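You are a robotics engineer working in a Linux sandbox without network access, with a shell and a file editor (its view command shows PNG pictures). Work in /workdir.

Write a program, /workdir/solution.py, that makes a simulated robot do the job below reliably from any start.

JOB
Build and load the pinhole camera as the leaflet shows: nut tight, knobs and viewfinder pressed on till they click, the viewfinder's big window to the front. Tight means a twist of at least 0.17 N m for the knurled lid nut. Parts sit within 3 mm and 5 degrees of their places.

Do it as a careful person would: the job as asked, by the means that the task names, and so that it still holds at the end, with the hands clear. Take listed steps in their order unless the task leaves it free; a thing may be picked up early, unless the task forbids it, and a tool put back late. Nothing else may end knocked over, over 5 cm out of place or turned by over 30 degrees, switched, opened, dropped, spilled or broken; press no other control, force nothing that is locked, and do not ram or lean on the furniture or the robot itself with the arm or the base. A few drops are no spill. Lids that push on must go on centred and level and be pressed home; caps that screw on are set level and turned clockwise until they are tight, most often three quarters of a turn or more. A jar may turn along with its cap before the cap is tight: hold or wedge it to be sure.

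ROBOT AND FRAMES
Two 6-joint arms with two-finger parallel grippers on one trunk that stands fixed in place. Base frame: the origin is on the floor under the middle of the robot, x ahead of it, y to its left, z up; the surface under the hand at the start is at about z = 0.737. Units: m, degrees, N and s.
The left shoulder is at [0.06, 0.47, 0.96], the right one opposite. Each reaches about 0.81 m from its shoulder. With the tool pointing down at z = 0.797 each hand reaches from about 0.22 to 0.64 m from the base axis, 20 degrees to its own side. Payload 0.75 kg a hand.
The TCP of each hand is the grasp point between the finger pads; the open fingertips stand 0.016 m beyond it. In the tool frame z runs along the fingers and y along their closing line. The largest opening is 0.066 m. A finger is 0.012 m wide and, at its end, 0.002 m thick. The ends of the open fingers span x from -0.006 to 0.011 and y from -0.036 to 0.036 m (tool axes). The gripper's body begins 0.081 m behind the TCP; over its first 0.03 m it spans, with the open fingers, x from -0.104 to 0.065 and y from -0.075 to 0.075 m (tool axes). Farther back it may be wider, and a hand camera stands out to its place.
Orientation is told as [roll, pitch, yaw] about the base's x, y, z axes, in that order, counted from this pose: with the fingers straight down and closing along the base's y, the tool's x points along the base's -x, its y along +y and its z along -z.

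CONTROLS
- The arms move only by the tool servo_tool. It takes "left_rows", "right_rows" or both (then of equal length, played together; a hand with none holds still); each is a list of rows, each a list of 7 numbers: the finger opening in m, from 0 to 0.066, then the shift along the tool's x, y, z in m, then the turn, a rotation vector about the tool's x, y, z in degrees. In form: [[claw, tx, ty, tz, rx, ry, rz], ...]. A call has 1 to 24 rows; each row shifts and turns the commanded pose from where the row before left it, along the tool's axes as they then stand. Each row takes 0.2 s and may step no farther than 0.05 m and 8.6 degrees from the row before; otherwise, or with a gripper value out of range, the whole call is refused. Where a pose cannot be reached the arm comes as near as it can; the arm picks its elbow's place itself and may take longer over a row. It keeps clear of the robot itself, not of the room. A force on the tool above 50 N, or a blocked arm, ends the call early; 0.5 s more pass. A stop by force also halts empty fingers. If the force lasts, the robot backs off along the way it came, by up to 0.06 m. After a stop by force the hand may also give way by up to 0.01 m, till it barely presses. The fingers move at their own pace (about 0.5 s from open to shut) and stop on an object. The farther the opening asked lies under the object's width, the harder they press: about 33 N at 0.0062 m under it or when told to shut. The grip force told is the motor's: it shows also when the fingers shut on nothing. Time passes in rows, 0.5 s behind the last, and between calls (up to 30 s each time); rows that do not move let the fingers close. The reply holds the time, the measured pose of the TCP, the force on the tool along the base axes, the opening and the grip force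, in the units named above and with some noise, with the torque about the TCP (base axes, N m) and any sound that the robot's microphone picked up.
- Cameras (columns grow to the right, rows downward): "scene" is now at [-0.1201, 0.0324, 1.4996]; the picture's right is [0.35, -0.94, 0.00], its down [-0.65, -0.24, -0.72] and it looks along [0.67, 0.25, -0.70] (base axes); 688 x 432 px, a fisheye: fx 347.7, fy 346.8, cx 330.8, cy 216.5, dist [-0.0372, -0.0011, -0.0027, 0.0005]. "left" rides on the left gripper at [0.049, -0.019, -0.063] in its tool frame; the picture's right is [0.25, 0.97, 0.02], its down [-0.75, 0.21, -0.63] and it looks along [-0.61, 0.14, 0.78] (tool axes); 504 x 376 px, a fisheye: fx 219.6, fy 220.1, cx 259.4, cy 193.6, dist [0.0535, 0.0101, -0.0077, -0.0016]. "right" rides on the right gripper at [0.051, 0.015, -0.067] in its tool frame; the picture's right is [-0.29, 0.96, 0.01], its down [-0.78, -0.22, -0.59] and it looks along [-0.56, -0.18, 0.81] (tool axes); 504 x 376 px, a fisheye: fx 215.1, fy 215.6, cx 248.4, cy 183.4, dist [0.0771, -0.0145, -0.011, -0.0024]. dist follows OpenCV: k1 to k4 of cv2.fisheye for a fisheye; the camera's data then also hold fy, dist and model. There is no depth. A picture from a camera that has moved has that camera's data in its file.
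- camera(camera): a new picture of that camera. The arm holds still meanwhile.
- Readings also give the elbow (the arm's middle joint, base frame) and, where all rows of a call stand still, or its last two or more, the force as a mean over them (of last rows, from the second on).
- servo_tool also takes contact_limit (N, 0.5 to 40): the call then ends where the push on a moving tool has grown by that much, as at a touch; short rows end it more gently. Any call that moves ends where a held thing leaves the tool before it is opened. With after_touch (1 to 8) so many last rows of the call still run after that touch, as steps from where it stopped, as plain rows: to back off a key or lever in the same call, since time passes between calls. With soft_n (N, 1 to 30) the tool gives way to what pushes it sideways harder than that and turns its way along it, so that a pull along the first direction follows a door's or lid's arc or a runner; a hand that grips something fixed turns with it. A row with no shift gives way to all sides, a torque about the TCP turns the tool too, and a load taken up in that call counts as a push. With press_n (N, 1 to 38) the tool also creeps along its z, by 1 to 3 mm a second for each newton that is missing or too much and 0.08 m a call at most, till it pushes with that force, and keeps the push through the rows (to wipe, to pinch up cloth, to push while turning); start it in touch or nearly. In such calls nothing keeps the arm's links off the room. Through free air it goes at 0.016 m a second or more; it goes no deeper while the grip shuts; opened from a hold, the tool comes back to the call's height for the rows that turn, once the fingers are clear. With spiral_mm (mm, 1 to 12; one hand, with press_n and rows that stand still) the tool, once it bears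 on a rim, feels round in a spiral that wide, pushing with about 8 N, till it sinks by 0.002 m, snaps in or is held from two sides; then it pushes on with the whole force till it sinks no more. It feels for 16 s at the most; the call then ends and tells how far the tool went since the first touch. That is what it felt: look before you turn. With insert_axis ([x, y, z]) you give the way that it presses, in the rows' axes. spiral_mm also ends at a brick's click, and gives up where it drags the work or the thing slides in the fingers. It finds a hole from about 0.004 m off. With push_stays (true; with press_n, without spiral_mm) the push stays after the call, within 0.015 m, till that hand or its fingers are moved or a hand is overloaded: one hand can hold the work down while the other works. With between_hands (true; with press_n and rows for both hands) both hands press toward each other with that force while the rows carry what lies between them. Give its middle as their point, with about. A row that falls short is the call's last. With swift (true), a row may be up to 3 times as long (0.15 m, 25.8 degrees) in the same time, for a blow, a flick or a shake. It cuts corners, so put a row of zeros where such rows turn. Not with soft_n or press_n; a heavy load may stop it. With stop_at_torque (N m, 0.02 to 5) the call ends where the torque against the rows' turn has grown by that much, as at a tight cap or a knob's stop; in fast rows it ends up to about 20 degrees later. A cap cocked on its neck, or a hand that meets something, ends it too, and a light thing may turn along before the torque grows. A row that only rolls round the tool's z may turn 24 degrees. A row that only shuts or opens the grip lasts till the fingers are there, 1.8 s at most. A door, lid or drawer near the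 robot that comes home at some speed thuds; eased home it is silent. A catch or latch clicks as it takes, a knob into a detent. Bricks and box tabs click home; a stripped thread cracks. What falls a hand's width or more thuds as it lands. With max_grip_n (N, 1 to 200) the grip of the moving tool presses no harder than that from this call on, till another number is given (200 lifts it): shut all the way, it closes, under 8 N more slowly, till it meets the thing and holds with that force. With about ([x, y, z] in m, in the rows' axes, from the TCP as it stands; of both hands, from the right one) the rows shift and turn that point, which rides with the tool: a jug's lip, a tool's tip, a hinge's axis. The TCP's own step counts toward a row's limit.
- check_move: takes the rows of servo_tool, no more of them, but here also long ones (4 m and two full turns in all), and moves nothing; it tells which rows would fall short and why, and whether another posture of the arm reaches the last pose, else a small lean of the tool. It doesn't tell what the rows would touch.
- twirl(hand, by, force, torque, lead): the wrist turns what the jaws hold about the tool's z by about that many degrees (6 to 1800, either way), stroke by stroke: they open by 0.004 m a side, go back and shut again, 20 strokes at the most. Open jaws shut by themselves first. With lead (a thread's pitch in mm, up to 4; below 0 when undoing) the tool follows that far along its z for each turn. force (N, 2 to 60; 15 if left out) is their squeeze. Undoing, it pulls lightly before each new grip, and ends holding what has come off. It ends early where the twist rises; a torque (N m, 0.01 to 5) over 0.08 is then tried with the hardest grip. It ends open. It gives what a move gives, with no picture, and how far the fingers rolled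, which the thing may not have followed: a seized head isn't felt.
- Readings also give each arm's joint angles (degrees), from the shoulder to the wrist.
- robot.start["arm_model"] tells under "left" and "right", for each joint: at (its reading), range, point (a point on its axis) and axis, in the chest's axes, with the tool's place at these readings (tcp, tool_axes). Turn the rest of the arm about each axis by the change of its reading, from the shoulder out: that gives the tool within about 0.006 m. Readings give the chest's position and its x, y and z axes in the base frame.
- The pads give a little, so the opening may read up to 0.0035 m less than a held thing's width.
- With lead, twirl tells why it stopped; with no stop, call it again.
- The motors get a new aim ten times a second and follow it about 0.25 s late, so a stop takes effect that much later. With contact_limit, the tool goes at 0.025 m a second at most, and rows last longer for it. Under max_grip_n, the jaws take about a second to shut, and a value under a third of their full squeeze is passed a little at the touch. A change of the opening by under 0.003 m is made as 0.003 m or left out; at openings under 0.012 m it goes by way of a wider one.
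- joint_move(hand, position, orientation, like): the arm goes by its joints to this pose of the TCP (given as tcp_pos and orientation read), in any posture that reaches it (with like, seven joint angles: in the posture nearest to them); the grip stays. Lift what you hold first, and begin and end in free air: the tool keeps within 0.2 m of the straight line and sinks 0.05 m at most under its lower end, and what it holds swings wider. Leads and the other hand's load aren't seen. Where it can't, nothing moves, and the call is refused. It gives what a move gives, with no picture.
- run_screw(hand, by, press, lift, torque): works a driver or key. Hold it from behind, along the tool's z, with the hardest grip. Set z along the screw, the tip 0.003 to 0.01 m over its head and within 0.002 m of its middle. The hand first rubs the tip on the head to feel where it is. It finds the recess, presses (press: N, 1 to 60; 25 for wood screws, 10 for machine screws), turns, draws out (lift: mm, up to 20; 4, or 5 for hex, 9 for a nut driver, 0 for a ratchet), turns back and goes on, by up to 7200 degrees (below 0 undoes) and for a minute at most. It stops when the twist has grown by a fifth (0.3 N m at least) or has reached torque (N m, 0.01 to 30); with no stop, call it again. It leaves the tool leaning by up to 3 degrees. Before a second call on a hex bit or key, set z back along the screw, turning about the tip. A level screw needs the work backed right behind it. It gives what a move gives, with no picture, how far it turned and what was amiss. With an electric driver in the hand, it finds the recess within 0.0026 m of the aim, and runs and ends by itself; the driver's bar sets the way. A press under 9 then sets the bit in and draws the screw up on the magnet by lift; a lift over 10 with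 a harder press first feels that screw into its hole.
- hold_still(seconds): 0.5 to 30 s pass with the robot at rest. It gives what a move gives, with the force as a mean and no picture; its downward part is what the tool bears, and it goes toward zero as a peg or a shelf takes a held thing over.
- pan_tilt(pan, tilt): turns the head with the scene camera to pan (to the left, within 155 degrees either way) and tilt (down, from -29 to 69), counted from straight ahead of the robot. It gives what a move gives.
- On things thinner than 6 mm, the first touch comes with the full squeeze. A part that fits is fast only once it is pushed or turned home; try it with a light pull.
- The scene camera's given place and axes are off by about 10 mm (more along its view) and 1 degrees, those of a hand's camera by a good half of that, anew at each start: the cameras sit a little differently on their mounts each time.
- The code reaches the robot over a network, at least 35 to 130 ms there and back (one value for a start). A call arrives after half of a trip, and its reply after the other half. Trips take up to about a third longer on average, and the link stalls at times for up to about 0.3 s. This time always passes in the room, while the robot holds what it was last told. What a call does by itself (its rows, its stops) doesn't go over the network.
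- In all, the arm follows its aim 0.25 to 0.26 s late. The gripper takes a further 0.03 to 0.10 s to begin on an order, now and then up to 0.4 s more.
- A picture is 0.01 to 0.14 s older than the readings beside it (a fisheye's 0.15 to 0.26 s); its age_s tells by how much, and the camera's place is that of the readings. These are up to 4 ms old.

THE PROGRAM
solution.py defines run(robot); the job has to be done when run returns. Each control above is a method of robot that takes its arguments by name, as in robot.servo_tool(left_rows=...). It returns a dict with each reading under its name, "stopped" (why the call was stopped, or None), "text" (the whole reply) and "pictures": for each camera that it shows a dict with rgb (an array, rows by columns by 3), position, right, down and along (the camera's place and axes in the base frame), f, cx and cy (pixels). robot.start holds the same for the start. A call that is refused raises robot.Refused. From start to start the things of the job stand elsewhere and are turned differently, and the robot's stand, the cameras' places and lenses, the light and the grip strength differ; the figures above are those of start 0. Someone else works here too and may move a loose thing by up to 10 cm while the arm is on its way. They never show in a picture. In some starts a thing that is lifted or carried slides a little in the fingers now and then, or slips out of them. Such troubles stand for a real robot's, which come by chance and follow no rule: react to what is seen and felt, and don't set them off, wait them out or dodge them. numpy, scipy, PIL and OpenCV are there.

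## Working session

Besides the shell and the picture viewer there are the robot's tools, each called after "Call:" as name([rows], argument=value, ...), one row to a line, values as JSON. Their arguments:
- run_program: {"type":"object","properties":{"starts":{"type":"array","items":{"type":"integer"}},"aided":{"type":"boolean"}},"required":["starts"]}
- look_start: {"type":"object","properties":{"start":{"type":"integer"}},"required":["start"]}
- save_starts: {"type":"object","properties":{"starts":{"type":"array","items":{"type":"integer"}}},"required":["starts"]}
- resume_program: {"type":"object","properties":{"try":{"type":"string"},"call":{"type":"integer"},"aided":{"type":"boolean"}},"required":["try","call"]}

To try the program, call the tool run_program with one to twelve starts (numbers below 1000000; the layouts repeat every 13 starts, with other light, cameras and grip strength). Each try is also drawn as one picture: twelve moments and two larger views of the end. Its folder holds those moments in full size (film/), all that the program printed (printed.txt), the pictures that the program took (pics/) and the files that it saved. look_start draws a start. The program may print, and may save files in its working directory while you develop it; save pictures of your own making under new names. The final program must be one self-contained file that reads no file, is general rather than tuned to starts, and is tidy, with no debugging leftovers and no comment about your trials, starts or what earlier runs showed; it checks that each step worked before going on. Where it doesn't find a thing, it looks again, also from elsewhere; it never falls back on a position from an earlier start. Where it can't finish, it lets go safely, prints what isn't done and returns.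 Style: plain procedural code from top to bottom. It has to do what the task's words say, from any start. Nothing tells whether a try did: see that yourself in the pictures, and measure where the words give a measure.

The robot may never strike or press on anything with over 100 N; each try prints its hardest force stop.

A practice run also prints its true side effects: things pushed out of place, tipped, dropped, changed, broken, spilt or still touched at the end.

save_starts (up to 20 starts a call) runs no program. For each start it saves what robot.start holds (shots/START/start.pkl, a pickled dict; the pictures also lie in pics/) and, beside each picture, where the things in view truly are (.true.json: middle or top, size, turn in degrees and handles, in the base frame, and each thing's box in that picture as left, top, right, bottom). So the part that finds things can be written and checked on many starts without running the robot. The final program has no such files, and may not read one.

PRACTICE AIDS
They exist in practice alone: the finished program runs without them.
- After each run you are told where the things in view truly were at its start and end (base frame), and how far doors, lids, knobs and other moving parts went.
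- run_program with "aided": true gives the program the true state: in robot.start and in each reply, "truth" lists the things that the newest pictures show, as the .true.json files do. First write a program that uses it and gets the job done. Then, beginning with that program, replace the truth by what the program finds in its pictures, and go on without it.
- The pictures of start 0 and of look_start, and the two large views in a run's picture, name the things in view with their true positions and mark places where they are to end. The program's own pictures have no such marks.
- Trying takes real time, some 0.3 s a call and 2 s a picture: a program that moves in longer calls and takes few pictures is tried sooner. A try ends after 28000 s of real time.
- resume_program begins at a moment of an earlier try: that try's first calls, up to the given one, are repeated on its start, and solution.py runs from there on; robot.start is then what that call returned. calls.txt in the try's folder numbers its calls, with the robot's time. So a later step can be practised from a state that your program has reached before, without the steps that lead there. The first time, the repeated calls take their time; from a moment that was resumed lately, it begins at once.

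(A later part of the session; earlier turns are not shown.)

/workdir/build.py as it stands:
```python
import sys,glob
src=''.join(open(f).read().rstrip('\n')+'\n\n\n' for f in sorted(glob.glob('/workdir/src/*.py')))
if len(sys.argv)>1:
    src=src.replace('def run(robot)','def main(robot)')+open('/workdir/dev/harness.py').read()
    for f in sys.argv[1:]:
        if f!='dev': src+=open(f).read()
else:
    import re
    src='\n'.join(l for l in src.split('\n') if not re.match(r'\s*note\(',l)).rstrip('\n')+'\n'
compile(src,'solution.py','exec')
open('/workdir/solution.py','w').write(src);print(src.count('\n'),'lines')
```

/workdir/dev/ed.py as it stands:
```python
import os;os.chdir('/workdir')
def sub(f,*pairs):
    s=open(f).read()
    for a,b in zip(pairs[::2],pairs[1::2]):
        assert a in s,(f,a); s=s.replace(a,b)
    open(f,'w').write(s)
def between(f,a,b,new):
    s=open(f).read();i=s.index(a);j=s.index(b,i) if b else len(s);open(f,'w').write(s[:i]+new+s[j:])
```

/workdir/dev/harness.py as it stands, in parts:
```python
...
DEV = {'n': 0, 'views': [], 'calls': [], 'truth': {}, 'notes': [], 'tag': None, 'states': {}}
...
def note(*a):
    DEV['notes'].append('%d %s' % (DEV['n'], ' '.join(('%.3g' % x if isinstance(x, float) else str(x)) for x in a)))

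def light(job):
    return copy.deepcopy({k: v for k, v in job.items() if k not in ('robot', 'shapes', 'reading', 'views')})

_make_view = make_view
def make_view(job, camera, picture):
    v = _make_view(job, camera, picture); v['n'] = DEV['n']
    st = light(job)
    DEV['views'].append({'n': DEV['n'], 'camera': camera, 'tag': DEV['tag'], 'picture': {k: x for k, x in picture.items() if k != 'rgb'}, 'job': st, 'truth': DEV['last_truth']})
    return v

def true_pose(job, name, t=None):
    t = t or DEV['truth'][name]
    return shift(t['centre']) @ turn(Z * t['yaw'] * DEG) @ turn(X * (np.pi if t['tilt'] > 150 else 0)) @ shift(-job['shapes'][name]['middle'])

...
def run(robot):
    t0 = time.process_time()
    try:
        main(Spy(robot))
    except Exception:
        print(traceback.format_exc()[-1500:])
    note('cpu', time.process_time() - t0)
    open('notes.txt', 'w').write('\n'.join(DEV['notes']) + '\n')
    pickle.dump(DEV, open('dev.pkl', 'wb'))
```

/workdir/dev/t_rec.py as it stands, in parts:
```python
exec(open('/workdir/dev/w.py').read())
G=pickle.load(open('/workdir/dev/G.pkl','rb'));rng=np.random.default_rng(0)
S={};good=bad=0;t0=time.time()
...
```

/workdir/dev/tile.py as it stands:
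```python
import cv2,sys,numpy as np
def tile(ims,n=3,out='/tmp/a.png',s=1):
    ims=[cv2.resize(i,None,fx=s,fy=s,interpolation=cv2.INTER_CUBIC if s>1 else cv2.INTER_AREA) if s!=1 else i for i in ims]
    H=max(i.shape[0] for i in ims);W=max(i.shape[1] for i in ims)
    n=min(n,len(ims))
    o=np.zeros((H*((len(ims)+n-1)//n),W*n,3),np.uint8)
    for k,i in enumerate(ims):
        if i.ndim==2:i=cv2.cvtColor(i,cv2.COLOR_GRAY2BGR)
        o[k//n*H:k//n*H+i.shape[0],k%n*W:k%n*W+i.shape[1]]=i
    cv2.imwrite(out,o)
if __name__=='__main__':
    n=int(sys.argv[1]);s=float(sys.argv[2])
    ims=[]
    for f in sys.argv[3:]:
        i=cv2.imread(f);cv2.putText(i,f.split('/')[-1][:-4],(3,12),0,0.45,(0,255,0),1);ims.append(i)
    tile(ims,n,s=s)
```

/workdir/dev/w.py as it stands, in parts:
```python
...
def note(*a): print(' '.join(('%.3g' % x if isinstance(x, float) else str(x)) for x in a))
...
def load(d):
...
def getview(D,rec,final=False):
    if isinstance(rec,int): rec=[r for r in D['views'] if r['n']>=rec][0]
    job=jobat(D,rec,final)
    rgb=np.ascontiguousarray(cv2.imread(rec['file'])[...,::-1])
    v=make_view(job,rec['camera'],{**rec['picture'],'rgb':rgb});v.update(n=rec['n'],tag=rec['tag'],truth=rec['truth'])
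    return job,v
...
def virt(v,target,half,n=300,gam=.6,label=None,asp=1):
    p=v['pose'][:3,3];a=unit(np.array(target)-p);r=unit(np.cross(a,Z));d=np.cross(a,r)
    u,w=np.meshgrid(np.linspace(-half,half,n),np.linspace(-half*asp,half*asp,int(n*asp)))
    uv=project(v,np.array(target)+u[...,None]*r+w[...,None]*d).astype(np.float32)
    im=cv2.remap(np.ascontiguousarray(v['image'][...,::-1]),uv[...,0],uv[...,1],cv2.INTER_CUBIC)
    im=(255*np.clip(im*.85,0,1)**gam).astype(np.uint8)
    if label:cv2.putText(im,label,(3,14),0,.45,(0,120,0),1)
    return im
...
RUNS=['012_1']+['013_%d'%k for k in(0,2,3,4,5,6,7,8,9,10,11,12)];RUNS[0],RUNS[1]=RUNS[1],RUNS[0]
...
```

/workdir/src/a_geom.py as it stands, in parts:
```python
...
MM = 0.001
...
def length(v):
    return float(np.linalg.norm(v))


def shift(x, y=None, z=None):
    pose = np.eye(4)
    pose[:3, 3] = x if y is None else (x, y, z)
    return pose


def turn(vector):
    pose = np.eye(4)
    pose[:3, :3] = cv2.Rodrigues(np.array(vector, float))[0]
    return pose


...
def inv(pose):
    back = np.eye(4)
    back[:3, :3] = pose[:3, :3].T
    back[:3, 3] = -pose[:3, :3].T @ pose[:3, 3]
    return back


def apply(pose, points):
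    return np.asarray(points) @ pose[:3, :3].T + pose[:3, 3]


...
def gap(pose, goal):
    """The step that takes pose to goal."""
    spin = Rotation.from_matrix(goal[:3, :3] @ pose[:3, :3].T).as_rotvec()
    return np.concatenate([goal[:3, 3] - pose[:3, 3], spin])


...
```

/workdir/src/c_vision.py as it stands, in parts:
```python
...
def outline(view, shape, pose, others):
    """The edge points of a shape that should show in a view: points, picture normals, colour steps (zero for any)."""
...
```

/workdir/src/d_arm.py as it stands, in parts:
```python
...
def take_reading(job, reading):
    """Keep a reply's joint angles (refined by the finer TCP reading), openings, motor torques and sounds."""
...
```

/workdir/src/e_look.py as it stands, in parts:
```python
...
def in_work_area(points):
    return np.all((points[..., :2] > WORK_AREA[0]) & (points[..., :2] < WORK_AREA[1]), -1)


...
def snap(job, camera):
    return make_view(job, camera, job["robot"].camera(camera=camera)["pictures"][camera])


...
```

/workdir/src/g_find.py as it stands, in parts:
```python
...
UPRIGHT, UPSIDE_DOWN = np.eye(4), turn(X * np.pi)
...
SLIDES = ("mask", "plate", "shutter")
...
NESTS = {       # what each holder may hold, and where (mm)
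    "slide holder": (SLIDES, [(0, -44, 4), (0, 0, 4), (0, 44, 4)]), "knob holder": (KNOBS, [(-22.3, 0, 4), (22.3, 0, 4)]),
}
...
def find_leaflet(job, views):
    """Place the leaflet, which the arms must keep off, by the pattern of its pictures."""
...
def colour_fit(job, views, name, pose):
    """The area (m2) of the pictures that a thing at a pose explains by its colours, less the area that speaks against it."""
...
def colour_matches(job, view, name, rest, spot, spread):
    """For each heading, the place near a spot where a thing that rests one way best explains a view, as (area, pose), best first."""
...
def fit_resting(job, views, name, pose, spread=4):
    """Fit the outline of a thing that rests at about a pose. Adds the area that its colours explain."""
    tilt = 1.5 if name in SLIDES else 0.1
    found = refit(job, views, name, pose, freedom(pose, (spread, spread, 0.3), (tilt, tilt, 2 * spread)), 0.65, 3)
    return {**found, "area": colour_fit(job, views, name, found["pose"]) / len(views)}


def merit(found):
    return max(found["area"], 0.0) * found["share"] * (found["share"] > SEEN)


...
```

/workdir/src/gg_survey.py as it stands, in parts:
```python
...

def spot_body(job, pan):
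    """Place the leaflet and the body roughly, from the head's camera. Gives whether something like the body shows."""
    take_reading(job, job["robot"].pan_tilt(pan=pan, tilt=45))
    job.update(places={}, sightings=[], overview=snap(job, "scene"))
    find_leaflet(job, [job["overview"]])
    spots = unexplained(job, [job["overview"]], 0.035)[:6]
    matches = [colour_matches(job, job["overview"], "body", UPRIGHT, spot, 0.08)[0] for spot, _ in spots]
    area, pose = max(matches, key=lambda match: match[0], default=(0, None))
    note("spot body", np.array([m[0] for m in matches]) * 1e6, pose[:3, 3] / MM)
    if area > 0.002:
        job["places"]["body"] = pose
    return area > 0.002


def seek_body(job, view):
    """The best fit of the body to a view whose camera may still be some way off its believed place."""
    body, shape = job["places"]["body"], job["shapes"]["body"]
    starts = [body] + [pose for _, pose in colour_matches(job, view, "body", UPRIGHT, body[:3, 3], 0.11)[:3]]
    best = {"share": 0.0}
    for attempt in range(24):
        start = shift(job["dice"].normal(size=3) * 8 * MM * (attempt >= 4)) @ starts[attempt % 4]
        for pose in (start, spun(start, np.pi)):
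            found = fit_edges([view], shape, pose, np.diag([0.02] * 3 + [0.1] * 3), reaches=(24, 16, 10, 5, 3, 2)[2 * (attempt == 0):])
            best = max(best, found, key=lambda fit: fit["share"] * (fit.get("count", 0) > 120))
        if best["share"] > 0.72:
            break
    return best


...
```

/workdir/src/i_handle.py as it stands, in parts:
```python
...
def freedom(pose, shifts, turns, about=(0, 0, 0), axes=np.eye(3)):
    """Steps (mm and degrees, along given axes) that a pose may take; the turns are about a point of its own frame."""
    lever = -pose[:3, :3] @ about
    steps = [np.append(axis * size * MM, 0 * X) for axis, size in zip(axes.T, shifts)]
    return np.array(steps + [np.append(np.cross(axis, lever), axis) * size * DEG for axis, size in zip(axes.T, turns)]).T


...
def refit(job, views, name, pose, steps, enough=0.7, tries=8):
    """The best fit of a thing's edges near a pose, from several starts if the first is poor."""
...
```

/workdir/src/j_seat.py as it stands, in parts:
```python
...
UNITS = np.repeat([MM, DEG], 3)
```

View /tmp/a.png

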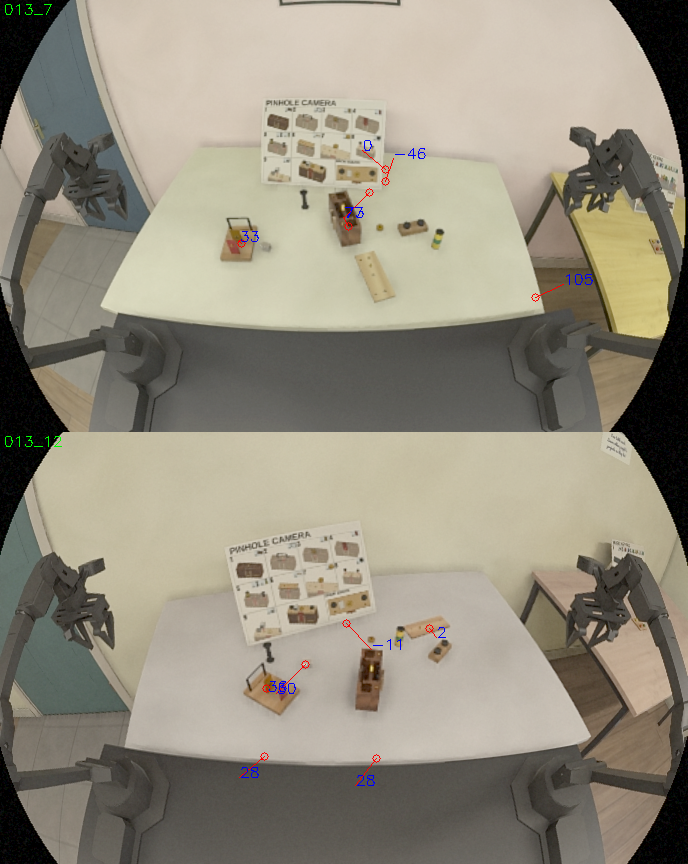

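```bash
cd /workdir && cat > /tmp/e.py <<'E'
exec(open('/workdir/dev/ed.py').read())
between('src/gg_survey.py','def spot_body','def seek_body','''def body_from_afar(job, view):
    """The likeliest pose of the body anywhere on the table, by its colours and its outline, and its merit."""
    fits = [(0.0, None)]
    for spot in np.mgrid[0.36:0.7:0.15, -0.375:0.4:0.15].reshape(2, -1).T:
        for area, pose in colour_matches(job, view, "body", UPRIGHT, spot, 0.08)[:3]:
            if area > 0.002 and in_work_area(apply(pose, job["shapes"]["body"]["edge_points"])).all():
                found = fit_edges([view], job["shapes"]["body"], pose, freedom(pose, (10, 10, 10), (1, 1, 8)), reaches=(5, 3, 2))
                fits.append((area * found["share"] ** 2, found["pose"]))
    note("body from afar", sorted(round(fit[0] * 1e4) for fit in fits)[::-1])
    return max(fits, key=lambda fit: fit[0])[1]


def spot_body(job, pan):
    """Place the leaflet and the body roughly, from the head's camera. Gives whether something like the body shows."""
    take_reading(job, job["robot"].pan_tilt(pan=pan, tilt=45))
    job.update(places={}, sightings=[], overview=snap(job, "scene"))
    find_leaflet(job, [job["overview"]])
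    body = body_from_afar(job, job["overview"])
    if body is not None:
        job["places"]["body"] = body
    return body is not None


''')
sub('src/gg_survey.py','its outline, and its merit."""','its outline. None if nothing is like it."""')
E
python3 /tmp/e.py; cat > /tmp/t.py <<'E'
exec(open('/workdir/dev/w.py').read())
G=pickle.load(open('/workdir/dev/G.pkl','rb'))
for run in RUNS[int(sys.argv[1])::2]:
    D=load(run);job,v=getview(D,[r for r in D['views'] if r['camera']=='scene'][0]);job['places']={};P=G[run][0];t0=time.time()
    find_leaflet(job,[v]);log=[]
    _fe=fit_edges
    def fit_edges(vs,sh,pose,*a,**k):
        f=_fe(vs,sh,pose,*a,**k);log.append((length(pose[:2,3]-P['body'][:2,3])<.05,round(colour_fit(job,vs,'body',pose)*f['share']**2*1e4)));return f
    _n=note;note=lambda *a:0
    b=body_from_afar(job,v);fit_edges=_fe;note=_n;e=gap(P['body'],b)/UNITS
    job['places']['body']=b
    j2,v2=getview(D,[r for r in D['views'] if r['tag']=='body'][0]);f=seek_body(job,v2)
    ev={}
    for rec in D['views']:
        n=rec['tag']
        if n in('shutter','finder') and RUNS.index(run)>6:
            j,u=getview(D,rec,True);j['places']=dict(P);p=refit(j,[u],n,P[n],freedom(P[n],(4,4,1.5),(1,1,4)))['pose']
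            ev.setdefault(n,[]).append(round((colour_fit(j,[u],n,p)-colour_fit(j,[u],n,p@turn(Z*np.pi)))*1e6))
    print(run,max(m for t,m in log if t),max([m for t,m in log if not t]+[0]),e[[0,1,2,5]].round(),'first %.2f'%(f['share']),(gap(P['body'],f['pose'])/UNITS)[5].round(),ev,round(time.time()-t0))
E
python3 /tmp/t.py 0 > /tmp/o0 2>&1 & python3 /tmp/t.py 1 >/tmp/o1 2>&1; wait; cat /tmp/o0 /tmp/o1
```

```text
013_0 68 1 [-17. -10.  29.   0.] first 0.91 -3.0 {} 3
013_2 50 8 [ 8. 26. 39.  2.] first 0.91 2.0 {} 3
013_4 50 2 [-9. -3. 54. -0.] first 0.90 4.0 {} 3
013_6 42 2 [-24. -12.  45.  -1.] first 0.85 -2.0 {} 3
013_8 61 2 [ 7. -9. -6. -1.] first 0.88 1.0 {'shutter': [42, 36, 15], 'finder': [0, 12, 15]} 4
013_10 51 5 [-7.  4. -3. -0.] first 0.91 3.0 {'shutter': [19, 22, 40], 'finder': [0, 0, 35]} 4
013_12 34 4 [ 7.  6. 40. -1.] first 0.93 2.0 {'shutter': [13, 28, 26], 'finder': [22, 25, -14]} 4
012_1 50 5 [ 10. -22.   2.  -1.] first 0.88 6.0 {} 3
013_3 39 2 [-17.  12.   4.   0.] first 0.82 -3.0 {} 3
013_5 32 0 [  2.  18. -30.  -0.] first 0.93 -1.0 {} 3
013_7 48 3 [-39. -12.  51.  -0.] first 0.90 -1.0 {'shutter': [25, 36, 45], 'finder': [3, 21, 46]} 4
013_9 34 2 [ 44. -10. -38.  -0.] first 0.90 2.0 {'shutter': [12, 36, 27], 'finder': [0, -1, -22]} 4
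013_11 69 2 [-16.  15. -23.  -0.] first 0.82 1.0 {'shutter': [50, 32, -7], 'finder': [7, -30, 48]} 4
```

```bash
cd /workdir && sed -i 's/freedom(pose, (10, 10, 10), (1, 1, 8)), reaches=(5, 3, 2))/freedom(pose, (10, 10, 10), (1, 1, 8)), reaches=(5, 3, 2))/; s/fits.append((area \* found\["share"\] \*\* 2, found\["pose"\]))/fits.append((area * found["share"] ** 2, pose))/' src/gg_survey.py && python3 build.py dev
```

```text
2203 lines
```

Call:
run_program(starts=[0,5,6], aided=true)

```text
start 0: the program did not end by itself; ended at 794 s after 330 calls; force stops 0; side effects: none; picture: runs/022_start0/film.png
truly, at the start (base frame, m): pinhole camera body middle [0.385, 0.053, 0.786], turned 62.0 degrees; film roll middle [0.633, 0.232, 0.77], turned 52.0 degrees; empty spool middle [0.454, 0.02, 0.77], turned 8.0 degrees; frame mask middle [0.57, 0.324, 0.775], turned 119.0 degrees; pinhole plate middle [0.53, 0.303, 0.775], turned -61.0 degrees; shutter slide middle [0.485, 0.278, 0.778], turned -63.0 degrees; camera lid middle [0.697, -0.274, 0.745], turned -51.0 degrees; knurled lid nut middle [0.667, -0.105, 0.743], turned 87.0 degrees; winding knob middle [0.644, -0.127, 0.752], turned -47.0 degrees; winding knob middle [0.521, -0.343, 0.752], turned -71.0 degrees; viewfinder middle [0.562, 0.194, 0.748], turned -72.0 degrees; slide holder middle [0.529, 0.302, 0.746], turned -61.0 degrees; knob holder middle [0.569, -0.25, 0.747], turned 91.0 degrees
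truly, at the end (base frame, m): pinhole camera body middle [0.329, -0.003, 0.786], turned -75.0 degrees; film roll middle [0.633, 0.232, 0.77], turned 52.0 degrees; empty spool middle [0.454, 0.02, 0.77], turned 8.0 degrees; frame mask middle [0.57, 0.324, 0.775], turned 119.0 degrees; pinhole plate middle [0.53, 0.303, 0.775], turned -61.0 degrees; shutter slide middle [0.485, 0.278, 0.778], turned -63.0 degrees; camera lid middle [0.697, -0.274, 0.745], turned -51.0 degrees; knurled lid nut middle [0.667, -0.105, 0.743], turned 87.0 degrees; winding knob middle [0.644, -0.127, 0.752], turned -47.0 degrees; winding knob middle [0.521, -0.343, 0.752], turned -71.0 degrees; viewfinder middle [0.562, 0.194, 0.748], turned -72.0 degrees; knob holder middle [0.569, -0.25, 0.747], turned 91.0 degrees; slide holder middle [0.529, 0.302, 0.746], turned -61.0 degrees

start 5: the program did not end by itself; ended at 1300 s after 477 calls; force stops 0; side effects: none; picture: runs/022_start5/film.png
truly, at the start (base frame, m): pinhole camera body middle [0.56, 0.027, 0.785], turned -1.0 degrees; film roll middle [0.657, 0.125, 0.771], turned 71.0 degrees; empty spool middle [0.416, 0.112, 0.771], turned -15.0 degrees; frame mask middle [0.572, 0.314, 0.776], turned -120.0 degrees; pinhole plate middle [0.536, 0.335, 0.776], turned -120.0 degrees; shutter slide middle [0.5, 0.356, 0.778], turned 60.0 degrees; camera lid middle [0.6, -0.241, 0.748], turned -105.0 degrees; knurled lid nut middle [0.548, -0.058, 0.747], turned 126.0 degrees; winding knob middle [0.468, -0.189, 0.758], turned 21.0 degrees; winding knob middle [0.485, -0.228, 0.758], turned -78.0 degrees; viewfinder middle [0.542, 0.122, 0.751], turned 15.0 degrees; knob holder middle [0.476, -0.209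, 0.75], turned -67.0 degrees; slide holder middle [0.535, 0.336, 0.749], turned -120.0 degrees
truly, at the end (base frame, m): pinhole camera body middle [0.328, -0.001, 0.785], turned -75.0 degrees; film roll middle [0.657, 0.125, 0.771], turned 71.0 degrees; empty spool middle [0.416, 0.112, 0.771], turned -15.0 degrees; frame mask middle [0.572, 0.314, 0.776], turned -120.0 degrees; pinhole plate middle [0.536, 0.335, 0.776], turned -120.0 degrees; shutter slide middle [0.5, 0.356, 0.778], turned 60.0 degrees; camera lid middle [0.6, -0.241, 0.748], turned -105.0 degrees; viewfinder middle [0.542, 0.122, 0.751], turned 15.0 degrees; knob holder middle [0.476, -0.209, 0.75], turned -67.0 degrees

start 6: the program did not end by itself; ended at 2588 s after 948 calls; force stops 0; side effects: none; picture: runs/022_start6/film.png
truly, at the start (base frame, m): pinhole camera body middle [0.499, 0.166, 0.788], turned 109.0 degrees; film roll middle [0.732, 0.355, 0.773], turned -72.0 degrees; empty spool middle [0.722, -0.263, 0.773], turned -102.0 degrees; frame mask middle [0.5, 0.384, 0.778], turned 120.0 degrees; pinhole plate middle [0.461, 0.361, 0.778], turned -60.0 degrees; shutter slide middle [0.417, 0.336, 0.78], turned -60.0 degrees; camera lid middle [0.632, 0.118, 0.748], turned 114.0 degrees; knurled lid nut middle [0.463, -0.053, 0.747], turned 46.0 degrees; winding knob middle [0.538, -0.191, 0.759], turned 62.0 degrees; winding knob middle [0.561, -0.232, 0.759], turned 1.0 degrees; viewfinder middle [0.624, 0.285, 0.752], turned 36.0 degrees; knob holder middle [0.549, -0.212, 0.75], turned -61.0 degrees; slide holder middle [0.46, 0.361, 0.749], turned -60.0 degrees
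truly, at the end (base frame, m): pinhole camera body middle [0.33, -0.002, 0.788], turned -76.0 degrees; film roll middle [0.732, 0.355, 0.773], turned -72.0 degrees; empty spool middle [0.722, -0.263, 0.773], turned -102.0 degrees; frame mask middle [0.5, 0.384, 0.778], turned 120.0 degrees; pinhole plate middle [0.461, 0.361, 0.778], turned -60.0 degrees; shutter slide middle [0.417, 0.336, 0.78], turned -60.0 degrees; camera lid middle [0.632, 0.118, 0.748], turned 114.0 degrees; knurled lid nut middle [0.463, -0.053, 0.747], turned 46.0 degrees; winding knob middle [0.538, -0.191, 0.759], turned 62.0 degrees; winding knob middle [0.561, -0.232, 0.759], turned 1.0 degrees; viewfinder middle [0.624, 0.285, 0.752], turned 36.0 degrees; slide holder middle [0.46, 0.361, 0.749], turned -60.0 degrees; knob holder middle [0.549, -0.212, 0.75], turned -61.0 degrees
```

```bash
cd /workdir && ls runs/022_start0 && cat runs/022_start*/printed.txt | tail -20; ls runs/022_start0/pics | wc -l; ls runs/022_start6/pics | wc -l; tail -5 runs/022_start0/calls.txt | cut -c1-200; tail -3 runs/022_start6/calls.txt | cut -c1-200
```

```text
calls.txt
film
film.png
pics
printed.txt
solution.py
222
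716
326 784.7 s servo_tool
327 784.7 s camera
328 790.9 s servo_tool
329 794.2 s servo_tool
330 794.3 s camera
946 2583.2 s servo_tool
947 2588.1 s servo_tool
948 2588.2 s camera
```

```bash
cd /workdir && cat > /tmp/e.py <<'E'
exec(open('/workdir/dev/ed.py').read())
sub('dev/harness.py',"'reading', 'views')","'reading', 'views', 'overview', 'sightings')",
"""for x in a)))

def light""","""for x in a)))
    with open('notes.txt', 'a') as f: f.write(DEV['notes'][-1] + '\\n')
    DEV['surveys'] = DEV.get('surveys', 0) + (a[0] == 'survey')
    if a[0] == 'survey' and DEV['surveys'] > MOST_SURVEYS: raise RuntimeError('too many surveys')

MOST_SURVEYS = 3
def light""",
"    open('notes.txt', 'w').write('\\n'.join(DEV['notes']) + '\\n')\n","",
"    st = light(job)\n","    st = light(job); st['sightings'] = list(job['sightings'])\n")
E
python3 /tmp/e.py; python3 build.py dev; free -g; du -sh runs; df -h /workdir | tail -1; python3 - <<'E'
import cv2,glob,numpy as np,os
fs=sorted(glob.glob('/workdir/runs/022_start0/pics/*.png'),key=lambda f:int(os.path.basename(f).split('_')[0]))
fs=[f for f in fs if 'scene' not in f][12:108]
ims=[]
for f in fs:
    im=cv2.resize(cv2.imread(f)[::-1,::-1],(126,94),interpolation=cv2.INTER_AREA);cv2.putText(im,os.path.basename(f)[:5],(2,10),0,.35,(0,255,0),1);ims.append(im)
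cv2.imwrite('/tmp/a.png',np.vstack([np.hstack(ims[i:i+12]) for i in range(0,96,12)]))
E
```

```text
2206 lines
               total        used        free      shared  buff/cache   available
Mem:               3           0           3           0           0           3
Swap:              0           0           0
831M	runs
/dev/vda        252G  2.3G   79G   3% /
```

View /tmp/a.png

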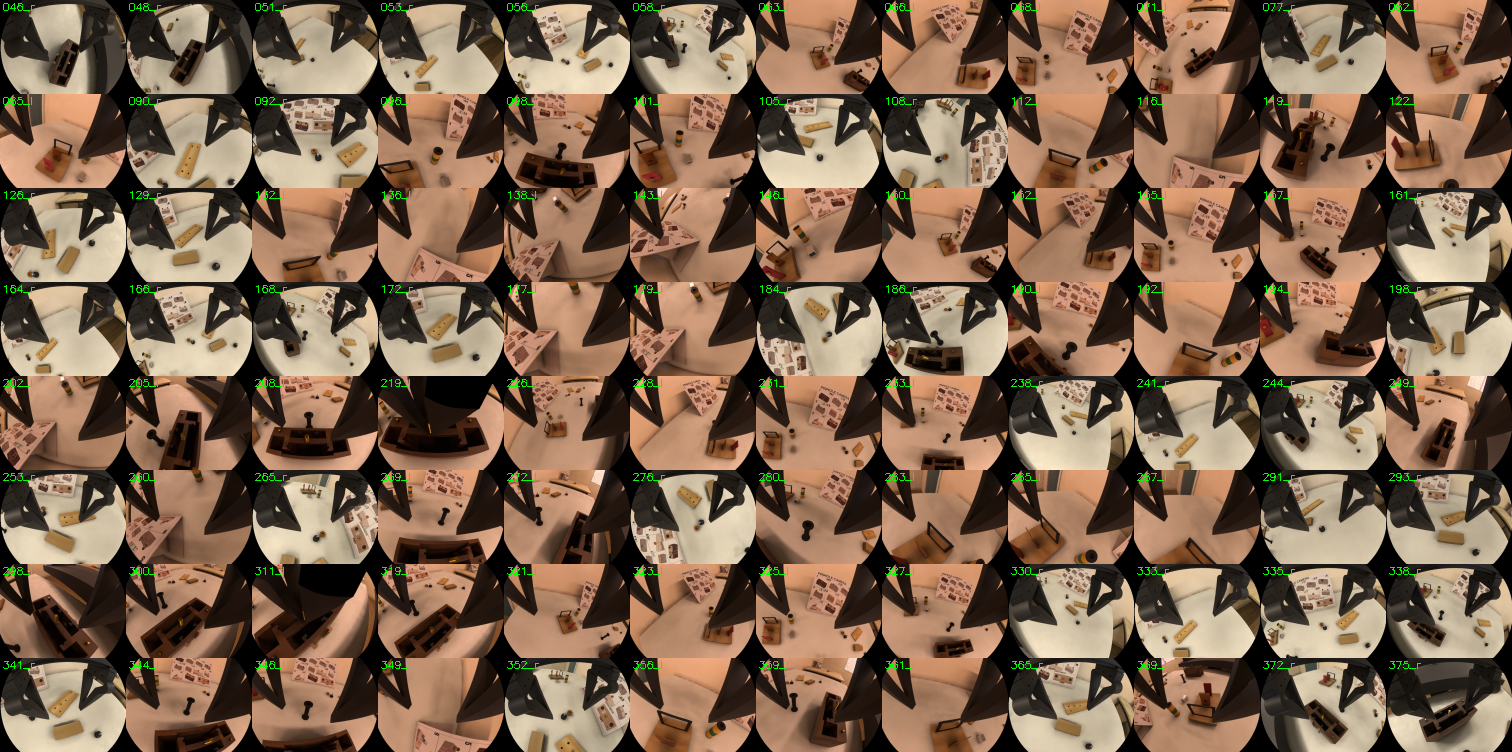

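```bash
cd /workdir && sed -i 's/^MOST_SURVEYS = .*/MOST_SURVEYS = 0/' dev/harness.py && python3 build.py dev
```

```text
2206 lines
```

Call:
run_program(starts=[0,5], aided=true)

```text
start 0: the program ran to its end; ended at 269 s after 110 calls; force stops 0; side effects: none; picture: runs/023_start0/film.png
truly, at the start (base frame, m): pinhole camera body middle [0.385, 0.053, 0.786], turned 62.0 degrees; film roll middle [0.633, 0.232, 0.77], turned 52.0 degrees; empty spool middle [0.454, 0.02, 0.77], turned 8.0 degrees; frame mask middle [0.57, 0.324, 0.775], turned 119.0 degrees; pinhole plate middle [0.53, 0.303, 0.775], turned -61.0 degrees; shutter slide middle [0.485, 0.278, 0.778], turned -63.0 degrees; camera lid middle [0.697, -0.274, 0.745], turned -51.0 degrees; knurled lid nut middle [0.667, -0.105, 0.743], turned 87.0 degrees; winding knob middle [0.644, -0.127, 0.752], turned -47.0 degrees; winding knob middle [0.521, -0.343, 0.752], turned -71.0 degrees; viewfinder middle [0.562, 0.194, 0.748], turned -72.0 degrees; slide holder middle [0.529, 0.302, 0.746], turned -61.0 degrees; knob holder middle [0.569, -0.25, 0.747], turned 91.0 degrees
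truly, at the end (base frame, m): pinhole camera body middle [0.385, 0.053, 0.786], turned 62.0 degrees; film roll middle [0.633, 0.232, 0.77], turned 52.0 degrees; empty spool middle [0.454, 0.02, 0.77], turned 8.0 degrees; frame mask middle [0.57, 0.324, 0.775], turned 119.0 degrees; pinhole plate middle [0.53, 0.303, 0.775], turned -61.0 degrees; shutter slide middle [0.485, 0.278, 0.778], turned -63.0 degrees; camera lid middle [0.697, -0.274, 0.745], turned -51.0 degrees; knurled lid nut middle [0.667, -0.105, 0.743], turned 87.0 degrees; winding knob middle [0.521, -0.343, 0.752], turned -71.0 degrees; viewfinder middle [0.562, 0.194, 0.748], turned -72.0 degrees; slide holder middle [0.529, 0.302, 0.746], turned -61.0 degrees; camera leaflet middle [0.886, 0.003, 0.861], turned -82.0 degrees; knob holder middle [0.569, -0.25, 0.747], turned 91.0 degrees
Traceback (most recent call last):
  File "solution.py", line 2201, in run
    main(Spy(robot))
    ~~~~^^^^^^^^^^^^
  File "solution.py", line 2110, in main
    for name in SEATS if get_ready(job) else ():
                         ~~~~~~~~~^^^^^
  File "solution.py", line 2053, in get_ready
    survey(job)
    ~~~~~~^^^^^
  File "solution.py", line 1321, in survey
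    note("survey", missing(job), against_truth(job))
    ~~~~^^^^^^^^^^^^^^^^^^^^^^^^^^^^^^^^^^^^^^^^^^^^
  File "solution.py", line 2160, in note
    if a[0] == 'survey' and DEV['surveys'] > MOST_SURVEYS: raise RuntimeError('too many surveys')
                                                           ^^^^^^^^^^^^^^^^^^^^^^^^^^^^^^^^^^^^^^
RuntimeError: too many surveys

start 5: the program ran to its end; ended at 208 s after 81 calls; force stops 0; side effects: none; picture: runs/023_start5/film.png
truly, at the start (base frame, m): pinhole camera body middle [0.56, 0.027, 0.785], turned -1.0 degrees; film roll middle [0.657, 0.125, 0.771], turned 71.0 degrees; empty spool middle [0.416, 0.112, 0.771], turned -15.0 degrees; frame mask middle [0.572, 0.314, 0.776], turned -120.0 degrees; pinhole plate middle [0.536, 0.335, 0.776], turned -120.0 degrees; shutter slide middle [0.5, 0.356, 0.778], turned 60.0 degrees; camera lid middle [0.6, -0.241, 0.748], turned -105.0 degrees; knurled lid nut middle [0.548, -0.058, 0.747], turned 126.0 degrees; winding knob middle [0.468, -0.189, 0.758], turned 21.0 degrees; winding knob middle [0.485, -0.228, 0.758], turned -78.0 degrees; viewfinder middle [0.542, 0.122, 0.751], turned 15.0 degrees; knob holder middle [0.476, -0.209, 0.75], turned -67.0 degrees; slide holder middle [0.535, 0.336, 0.749], turned -120.0 degrees
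truly, at the end (base frame, m): pinhole camera body middle [0.56, 0.027, 0.785], turned -1.0 degrees; film roll middle [0.657, 0.125, 0.771], turned 71.0 degrees; empty spool middle [0.416, 0.112, 0.771], turned -15.0 degrees; frame mask middle [0.572, 0.314, 0.776], turned -120.0 degrees; pinhole plate middle [0.536, 0.335, 0.776], turned -120.0 degrees; shutter slide middle [0.5, 0.356, 0.778], turned 60.0 degrees; camera lid middle [0.6, -0.241, 0.748], turned -105.0 degrees; knurled lid nut middle [0.548, -0.058, 0.747], turned 126.0 degrees; winding knob middle [0.468, -0.189, 0.758], turned 21.0 degrees; winding knob middle [0.485, -0.228, 0.758], turned -78.0 degrees; viewfinder middle [0.542, 0.122, 0.751], turned 15.0 degrees; slide holder middle [0.535, 0.336, 0.749], turned -120.0 degrees; camera leaflet middle [0.862, 0.111, 0.881], turned -84.0 degrees; knob holder middle [0.476, -0.209, 0.75], turned -67.0 degrees
Traceback (most recent call last):
  File "solution.py", line 2201, in run
    main(Spy(robot))
    ~~~~^^^^^^^^^^^^
  File "solution.py", line 2110, in main
    for name in SEATS if get_ready(job) else ():
                         ~~~~~~~~~^^^^^
  File "solution.py", line 2053, in get_ready
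    survey(job)
    ~~~~~~^^^^^
  File "solution.py", line 1321, in survey
    note("survey", missing(job), against_truth(job))
    ~~~~^^^^^^^^^^^^^^^^^^^^^^^^^^^^^^^^^^^^^^^^^^^^
  File "solution.py", line 2160, in note
    if a[0] == 'survey' and DEV['surveys'] > MOST_SURVEYS: raise RuntimeError('too many surveys')
                                                           ^^^^^^^^^^^^^^^^^^^^^^^^^^^^^^^^^^^^^^
RuntimeError: too many surveys
```

```bash
cd /workdir && ./n 023_0 | cut -c1-220; ./n 023_5 40| cut -c1-220
```

```text
6 body from afar [70 67 22 21 11 6 6 4 3 1 1 1 1 0]
8 body left 0.917 0.131 1.01 751 [372.6 52.1] 59.4
10 body left 0.927 0.28 1.07 735 [379.6 48.2] 61.2
12 body left 0.865 0.588 1.06 737 [377.8 48.6] 61.3
14 body left 0.89 0.651 1.06 737 [376.9 50.3] 61.7
17 body left 0.911 0.71 1.06 737 [376.7 50.9] 61.7
19 body left 0.771 0.756 1.06 737 [376.8 51] 61.6
22 body right 0.885 0.773 1.06 737 [381.1 54.4] 62.1
24 body right 0.838 0.76 1.06 737 [380.9 54.4] 62.1
26 body right 0.809 0.777 1.06 737 [380.8 54.4] 62
28 body right 0.9 0.827 1.06 739 [380.2 54.6] 61.9
32 body right 0.749 0.845 1.06 739 [380.3 54.7] 61.9
34 body right 0.93 0.854 1.06 739 [380.2 54.6] 61.8
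58 spot [690 -277] 152 ('lid', 0.93, 8121, np.float64(1.0))
61 spot [531 302] 139 ('slide holder', 0.75, 9569, np.float64(1.0))
63 nests []
63 nests []
63 nests []
67 spot [570 -250] 88.4 ('knob holder', 0.9, 4049, np.float64(1.0))
67 nests []
67 nests []
70 spot [651 -121] 57.5 ('knob', 0.83, 417, np.float64(-1.0))
74 spot [639 233] 54 ('film', 0.95, 692, np.float64(1.0))
76 spot [564 194] 42 ('finder', 0.61, 533, np.float64(1.0))
78 spot [453 20] 46.3 ('spool', 0.98, 561, np.float64(1.0))
81 spot [516 -346] 39.9 ('second knob', 0.88, 374, np.float64(-1.0))
83 spot [666 -106] 37.8 ('nut', 0.74, 316, np.float64(1.0))
87 spot [597 341] 36.5 ('mask', 0.67, 254, np.float64(-0.0))
90 spot [831 194] 33.8 None
92 spot [612 308] 12.4 None
95 spot [834 191] 23.6 None
98 spot [828 191] 22.2 None
102 spot [858 149] 12.7 None
105 spot [858 149] 12 None
107 spot [858 149] 12 None
110 place finder 0.708 352 [2.2 -1 -0.3] [0.1 -1 -0.7]
110 way round finder 34.8
110 survey ['plate' 'shutter'] ['WRONG mask 37 mm 89 deg']
110 cpu 44.7
Traceback (most recent call last):
  File "solution.py", line 2201, in run
    main(Spy(robot))
    ~~~~^^^^^^^^^^^^
  File "solution.py", line 2110, in main
    for name in SEATS if get_ready(job) else ():
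                         ~~~~~~~~~^^^^^
  File "solution.py", line 2053, in get_ready
    survey(job)
    ~~~~~~^^^^^
  File "solution.py", line 1321, in survey
    note("survey", missing(job), against_truth(job))
    ~~~~^^^^^^^^^^^^^^^^^^^^^^^^^^^^^^^^^^^^^^^^^^^^
  File "solution.py", line 2160, in note
    if a[0] == 'survey' and DEV['surveys'] > MOST_SURVEYS: raise RuntimeError('too many surveys')
                                                           ^^^^^^^^^^^^^^^^^^^^^^^^^^^^^^^^^^^^^^
RuntimeError: too many surveys

56 spot [540 335] 124 ('slide holder', 0.8, 7405, np.float64(1.0))
58 nests [('plate' 0.9 257) ('shutter' 1 136)]
58 nests [('mask' 0.9 144) ('shutter' 1 136)]
58 nests [('shutter' 1 136)]
61 spot [603 -220] 104 ('lid', 0.97, 6892, np.float64(1.0))
63 spot [480 -208] 75.4 ('knob holder', 0.95, 2436, np.float64(1.0))
63 nests [('knob' 0.9 139) ('knob' 1 171) ('second knob' 0.9 139) ('second knob' 1 171)]
63 nests [('second knob' 0.9 139)]
66 spot [417 110] 46.8 ('spool', 0.98, 922, np.float64(1.0))
69 spot [681 119] 61.2 ('film', 0.97, 614, np.float64(1.0))
71 spot [549 122] 40.7 ('finder', 0.7, 399, np.float64(1.0))
75 spot [549 -58] 38.3 ('nut', 0.89, 255, np.float64(1.0))
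78 place shutter 0.793 144 [-2.6 1.7 -1] [0.7 4 -9.6]
78 way round shutter 77.1
81 place finder 0.648 339 [1.8 -2.4 -1.8] [-1.1 1.3 0.8]
81 way round finder 75.5
81 survey [] ['WRONG shutter 3 mm -11 deg']
81 cpu 31.5
Traceback (most recent call last):
  File "solution.py", line 2201, in run
    main(Spy(robot))
    ~~~~^^^^^^^^^^^^
  File "solution.py", line 2110, in main
    for name in SEATS if get_ready(job) else ():
                         ~~~~~~~~~^^^^^
  File "solution.py", line 2053, in get_ready
    survey(job)
    ~~~~~~^^^^^
  File "solution.py", line 1321, in survey
    note("survey", missing(job), against_truth(job))
    ~~~~^^^^^^^^^^^^^^^^^^^^^^^^^^^^^^^^^^^^^^^^^^^^
  File "solution.py", line 2160, in note
    if a[0] == 'survey' and DEV['surveys'] > MOST_SURVEYS: raise RuntimeError('too many surveys')
                                                           ^^^^^^^^^^^^^^^^^^^^^^^^^^^^^^^^^^^^^^
RuntimeError: too many surveys
```

```bash
cd /workdir && cat > /tmp/e.py <<'E'
exec(open('/workdir/dev/ed.py').read())
sub('dev/harness.py',"    except Exception:\n","    except StopRun:\n        pass\n    except Exception:\n","raise RuntimeError('too many surveys')","raise StopRun()","MOST_SURVEYS = 0\n","MOST_SURVEYS = 0\nclass StopRun(Exception): pass\n","print(traceback.format_exc()[-1500:])","note('CRASH', ' | '.join(l.strip() for l in traceback.format_exc().split('\\n') if '^^' not in l)[-700:])")
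E
python3 /tmp/e.py; sed -n '/^def draw/,/^def tpose/p' dev/v.py; cat dev/tile.py; cat > /tmp/t.py <<'E'
exec(open('/workdir/dev/w.py').read())
ims=[]
for run,n in(('023_0',63),('023_5',58)):
    D=load(run);job,v=getview(D,n);H=job['places']['slide holder']
    print(gap(H,true_pose(job,'slide holder',D['truth']['slide holder']))/UNITS)
    job['places']['slide holder']=H
    f=refit(job,[v],'slide holder',H,freedom(H,(4,4,1.5),(.4,.4,4)));print(f['share'],gap(H,f['pose'])/UNITS)
    for k,nest in enumerate(NESTS['slide holder'][1]):
        p=H@shift(np.array(nest)*job['scale']*MM)
        print(k,[(s,round(g['share'],2),round(g['area']*1e6)) for s in SLIDES for g in [fit_resting(job,[v],s,p,1.5)]])
    for s in SLIDES: print(s,apply(inv(true_pose(job,'slide holder',D['truth']['slide holder'])),true_pose(job,s,D['truth'][s])[:3,3])/MM/job['scale'])
    ims.append(virt(v,apply(H,.03*Z),.09,400))
cv2.imwrite('/tmp/a.png',np.hstack(ims))
E
python3 /tmp/t.py
```

```text
def draw(v,placed,s=3,pad=15,gam=.6,flip=True,box=None):
    im=(255*(v['rgb'][...,::-1]/255.)**gam).astype(np.uint8);U=[]
    im=cv2.resize(im,None,fx=s,fy=s,interpolation=cv2.INTER_CUBIC)
    for k,(sh,T) in enumerate(placed):
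        p,n,st=outline(v,sh,T,[o for j,o in enumerate(placed) if j!=k]);u=project(v,apply(T,p));U.append(u)
        for a in u: cv2.circle(im,tuple(np.round(((a+.5)*s-.5)*16).astype(int)),10,[(0,255,0),(255,0,255),(255,255,0),(0,0,255)][k%4],-1,cv2.LINE_AA,4)
    if box is not None: a,b=np.array(box[:2])*s,np.array(box[2:])*s;im=im[a[1]:b[1],a[0]:b[0]]
    elif pad is not None and len(U[0]):
        a=np.maximum((U[0].min(0)-pad)*s,0).astype(int);b=((U[0].max(0)+pad)*s).astype(int);im=im[a[1]:b[1],a[0]:b[0]]
    return np.ascontiguousarray(im[::-1,::-1] if flip and v['rgb'].shape[1]<600 else im)
def tpose(r,h): p,R=pose(r,h);return frame(*R.T,p)
import cv2,sys,numpy as np
def tile(ims,n=3,out='/tmp/a.png',s=1):
    ims=[cv2.resize(i,None,fx=s,fy=s,interpolation=cv2.INTER_CUBIC if s>1 else cv2.INTER_AREA) if s!=1 else i for i in ims]
    H=max(i.shape[0] for i in ims);W=max(i.shape[1] for i in ims)
    n=min(n,len(ims))
    o=np.zeros((H*((len(ims)+n-1)//n),W*n,3),np.uint8)
    for k,i in enumerate(ims):
        if i.ndim==2:i=cv2.cvtColor(i,cv2.COLOR_GRAY2BGR)
        o[k//n*H:k//n*H+i.shape[0],k%n*W:k%n*W+i.shape[1]]=i
    cv2.imwrite(out,o)
if __name__=='__main__':
    n=int(sys.argv[1]);s=float(sys.argv[2])
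    ims=[]
    for f in sys.argv[3:]:
        i=cv2.imread(f);cv2.putText(i,f.split('/')[-1][:-4],(3,12),0,0.45,(0,255,0),1);ims.append(i)
    tile(ims,n,s=s)
[   3.38    0.69   -0.21    0.29    0.33 -179.57]
0.7549140101934867 [-1.01 -2.32  1.51 -0.16 -1.02 -0.92]
0 [('mask', 0.92, -32), ('plate', 0.33, -839), ('shutter', 0.34, -944)]
1 [('mask', 0.18, -1024), ('plate', 0.87, -152), ('shutter', 0.83, -514)]
2 [('mask', 0.06, -890), ('plate', 0.67, -177), ('shutter', 0.71, 39)]
mask [ 0.6  43.97  3.41]
plate [-0.37  1.28  3.41]
shutter [ -0.23 -44.87   4.24]
[  -2.73    0.2     1.73   -0.09    0.05 -179.51]
0.8344290468658898 [-0.24 -0.36  0.19  0.16  0.05  0.15]
0 [('mask', 0.94, 115), ('plate', 0.29, -693), ('shutter', 0.29, -819)]
1 [('mask', 0.16, -837), ('plate', 0.95, 257), ('shutter', 0.87, -375)]
2 [('mask', 0.06, -695), ('plate', 0.83, -174), ('shutter', 0.97, 136)]
mask [ 0.57 44.47  3.9 ]
plate [0.38 1.41 3.9 ]
shutter [  0.19 -44.15   3.96]
```

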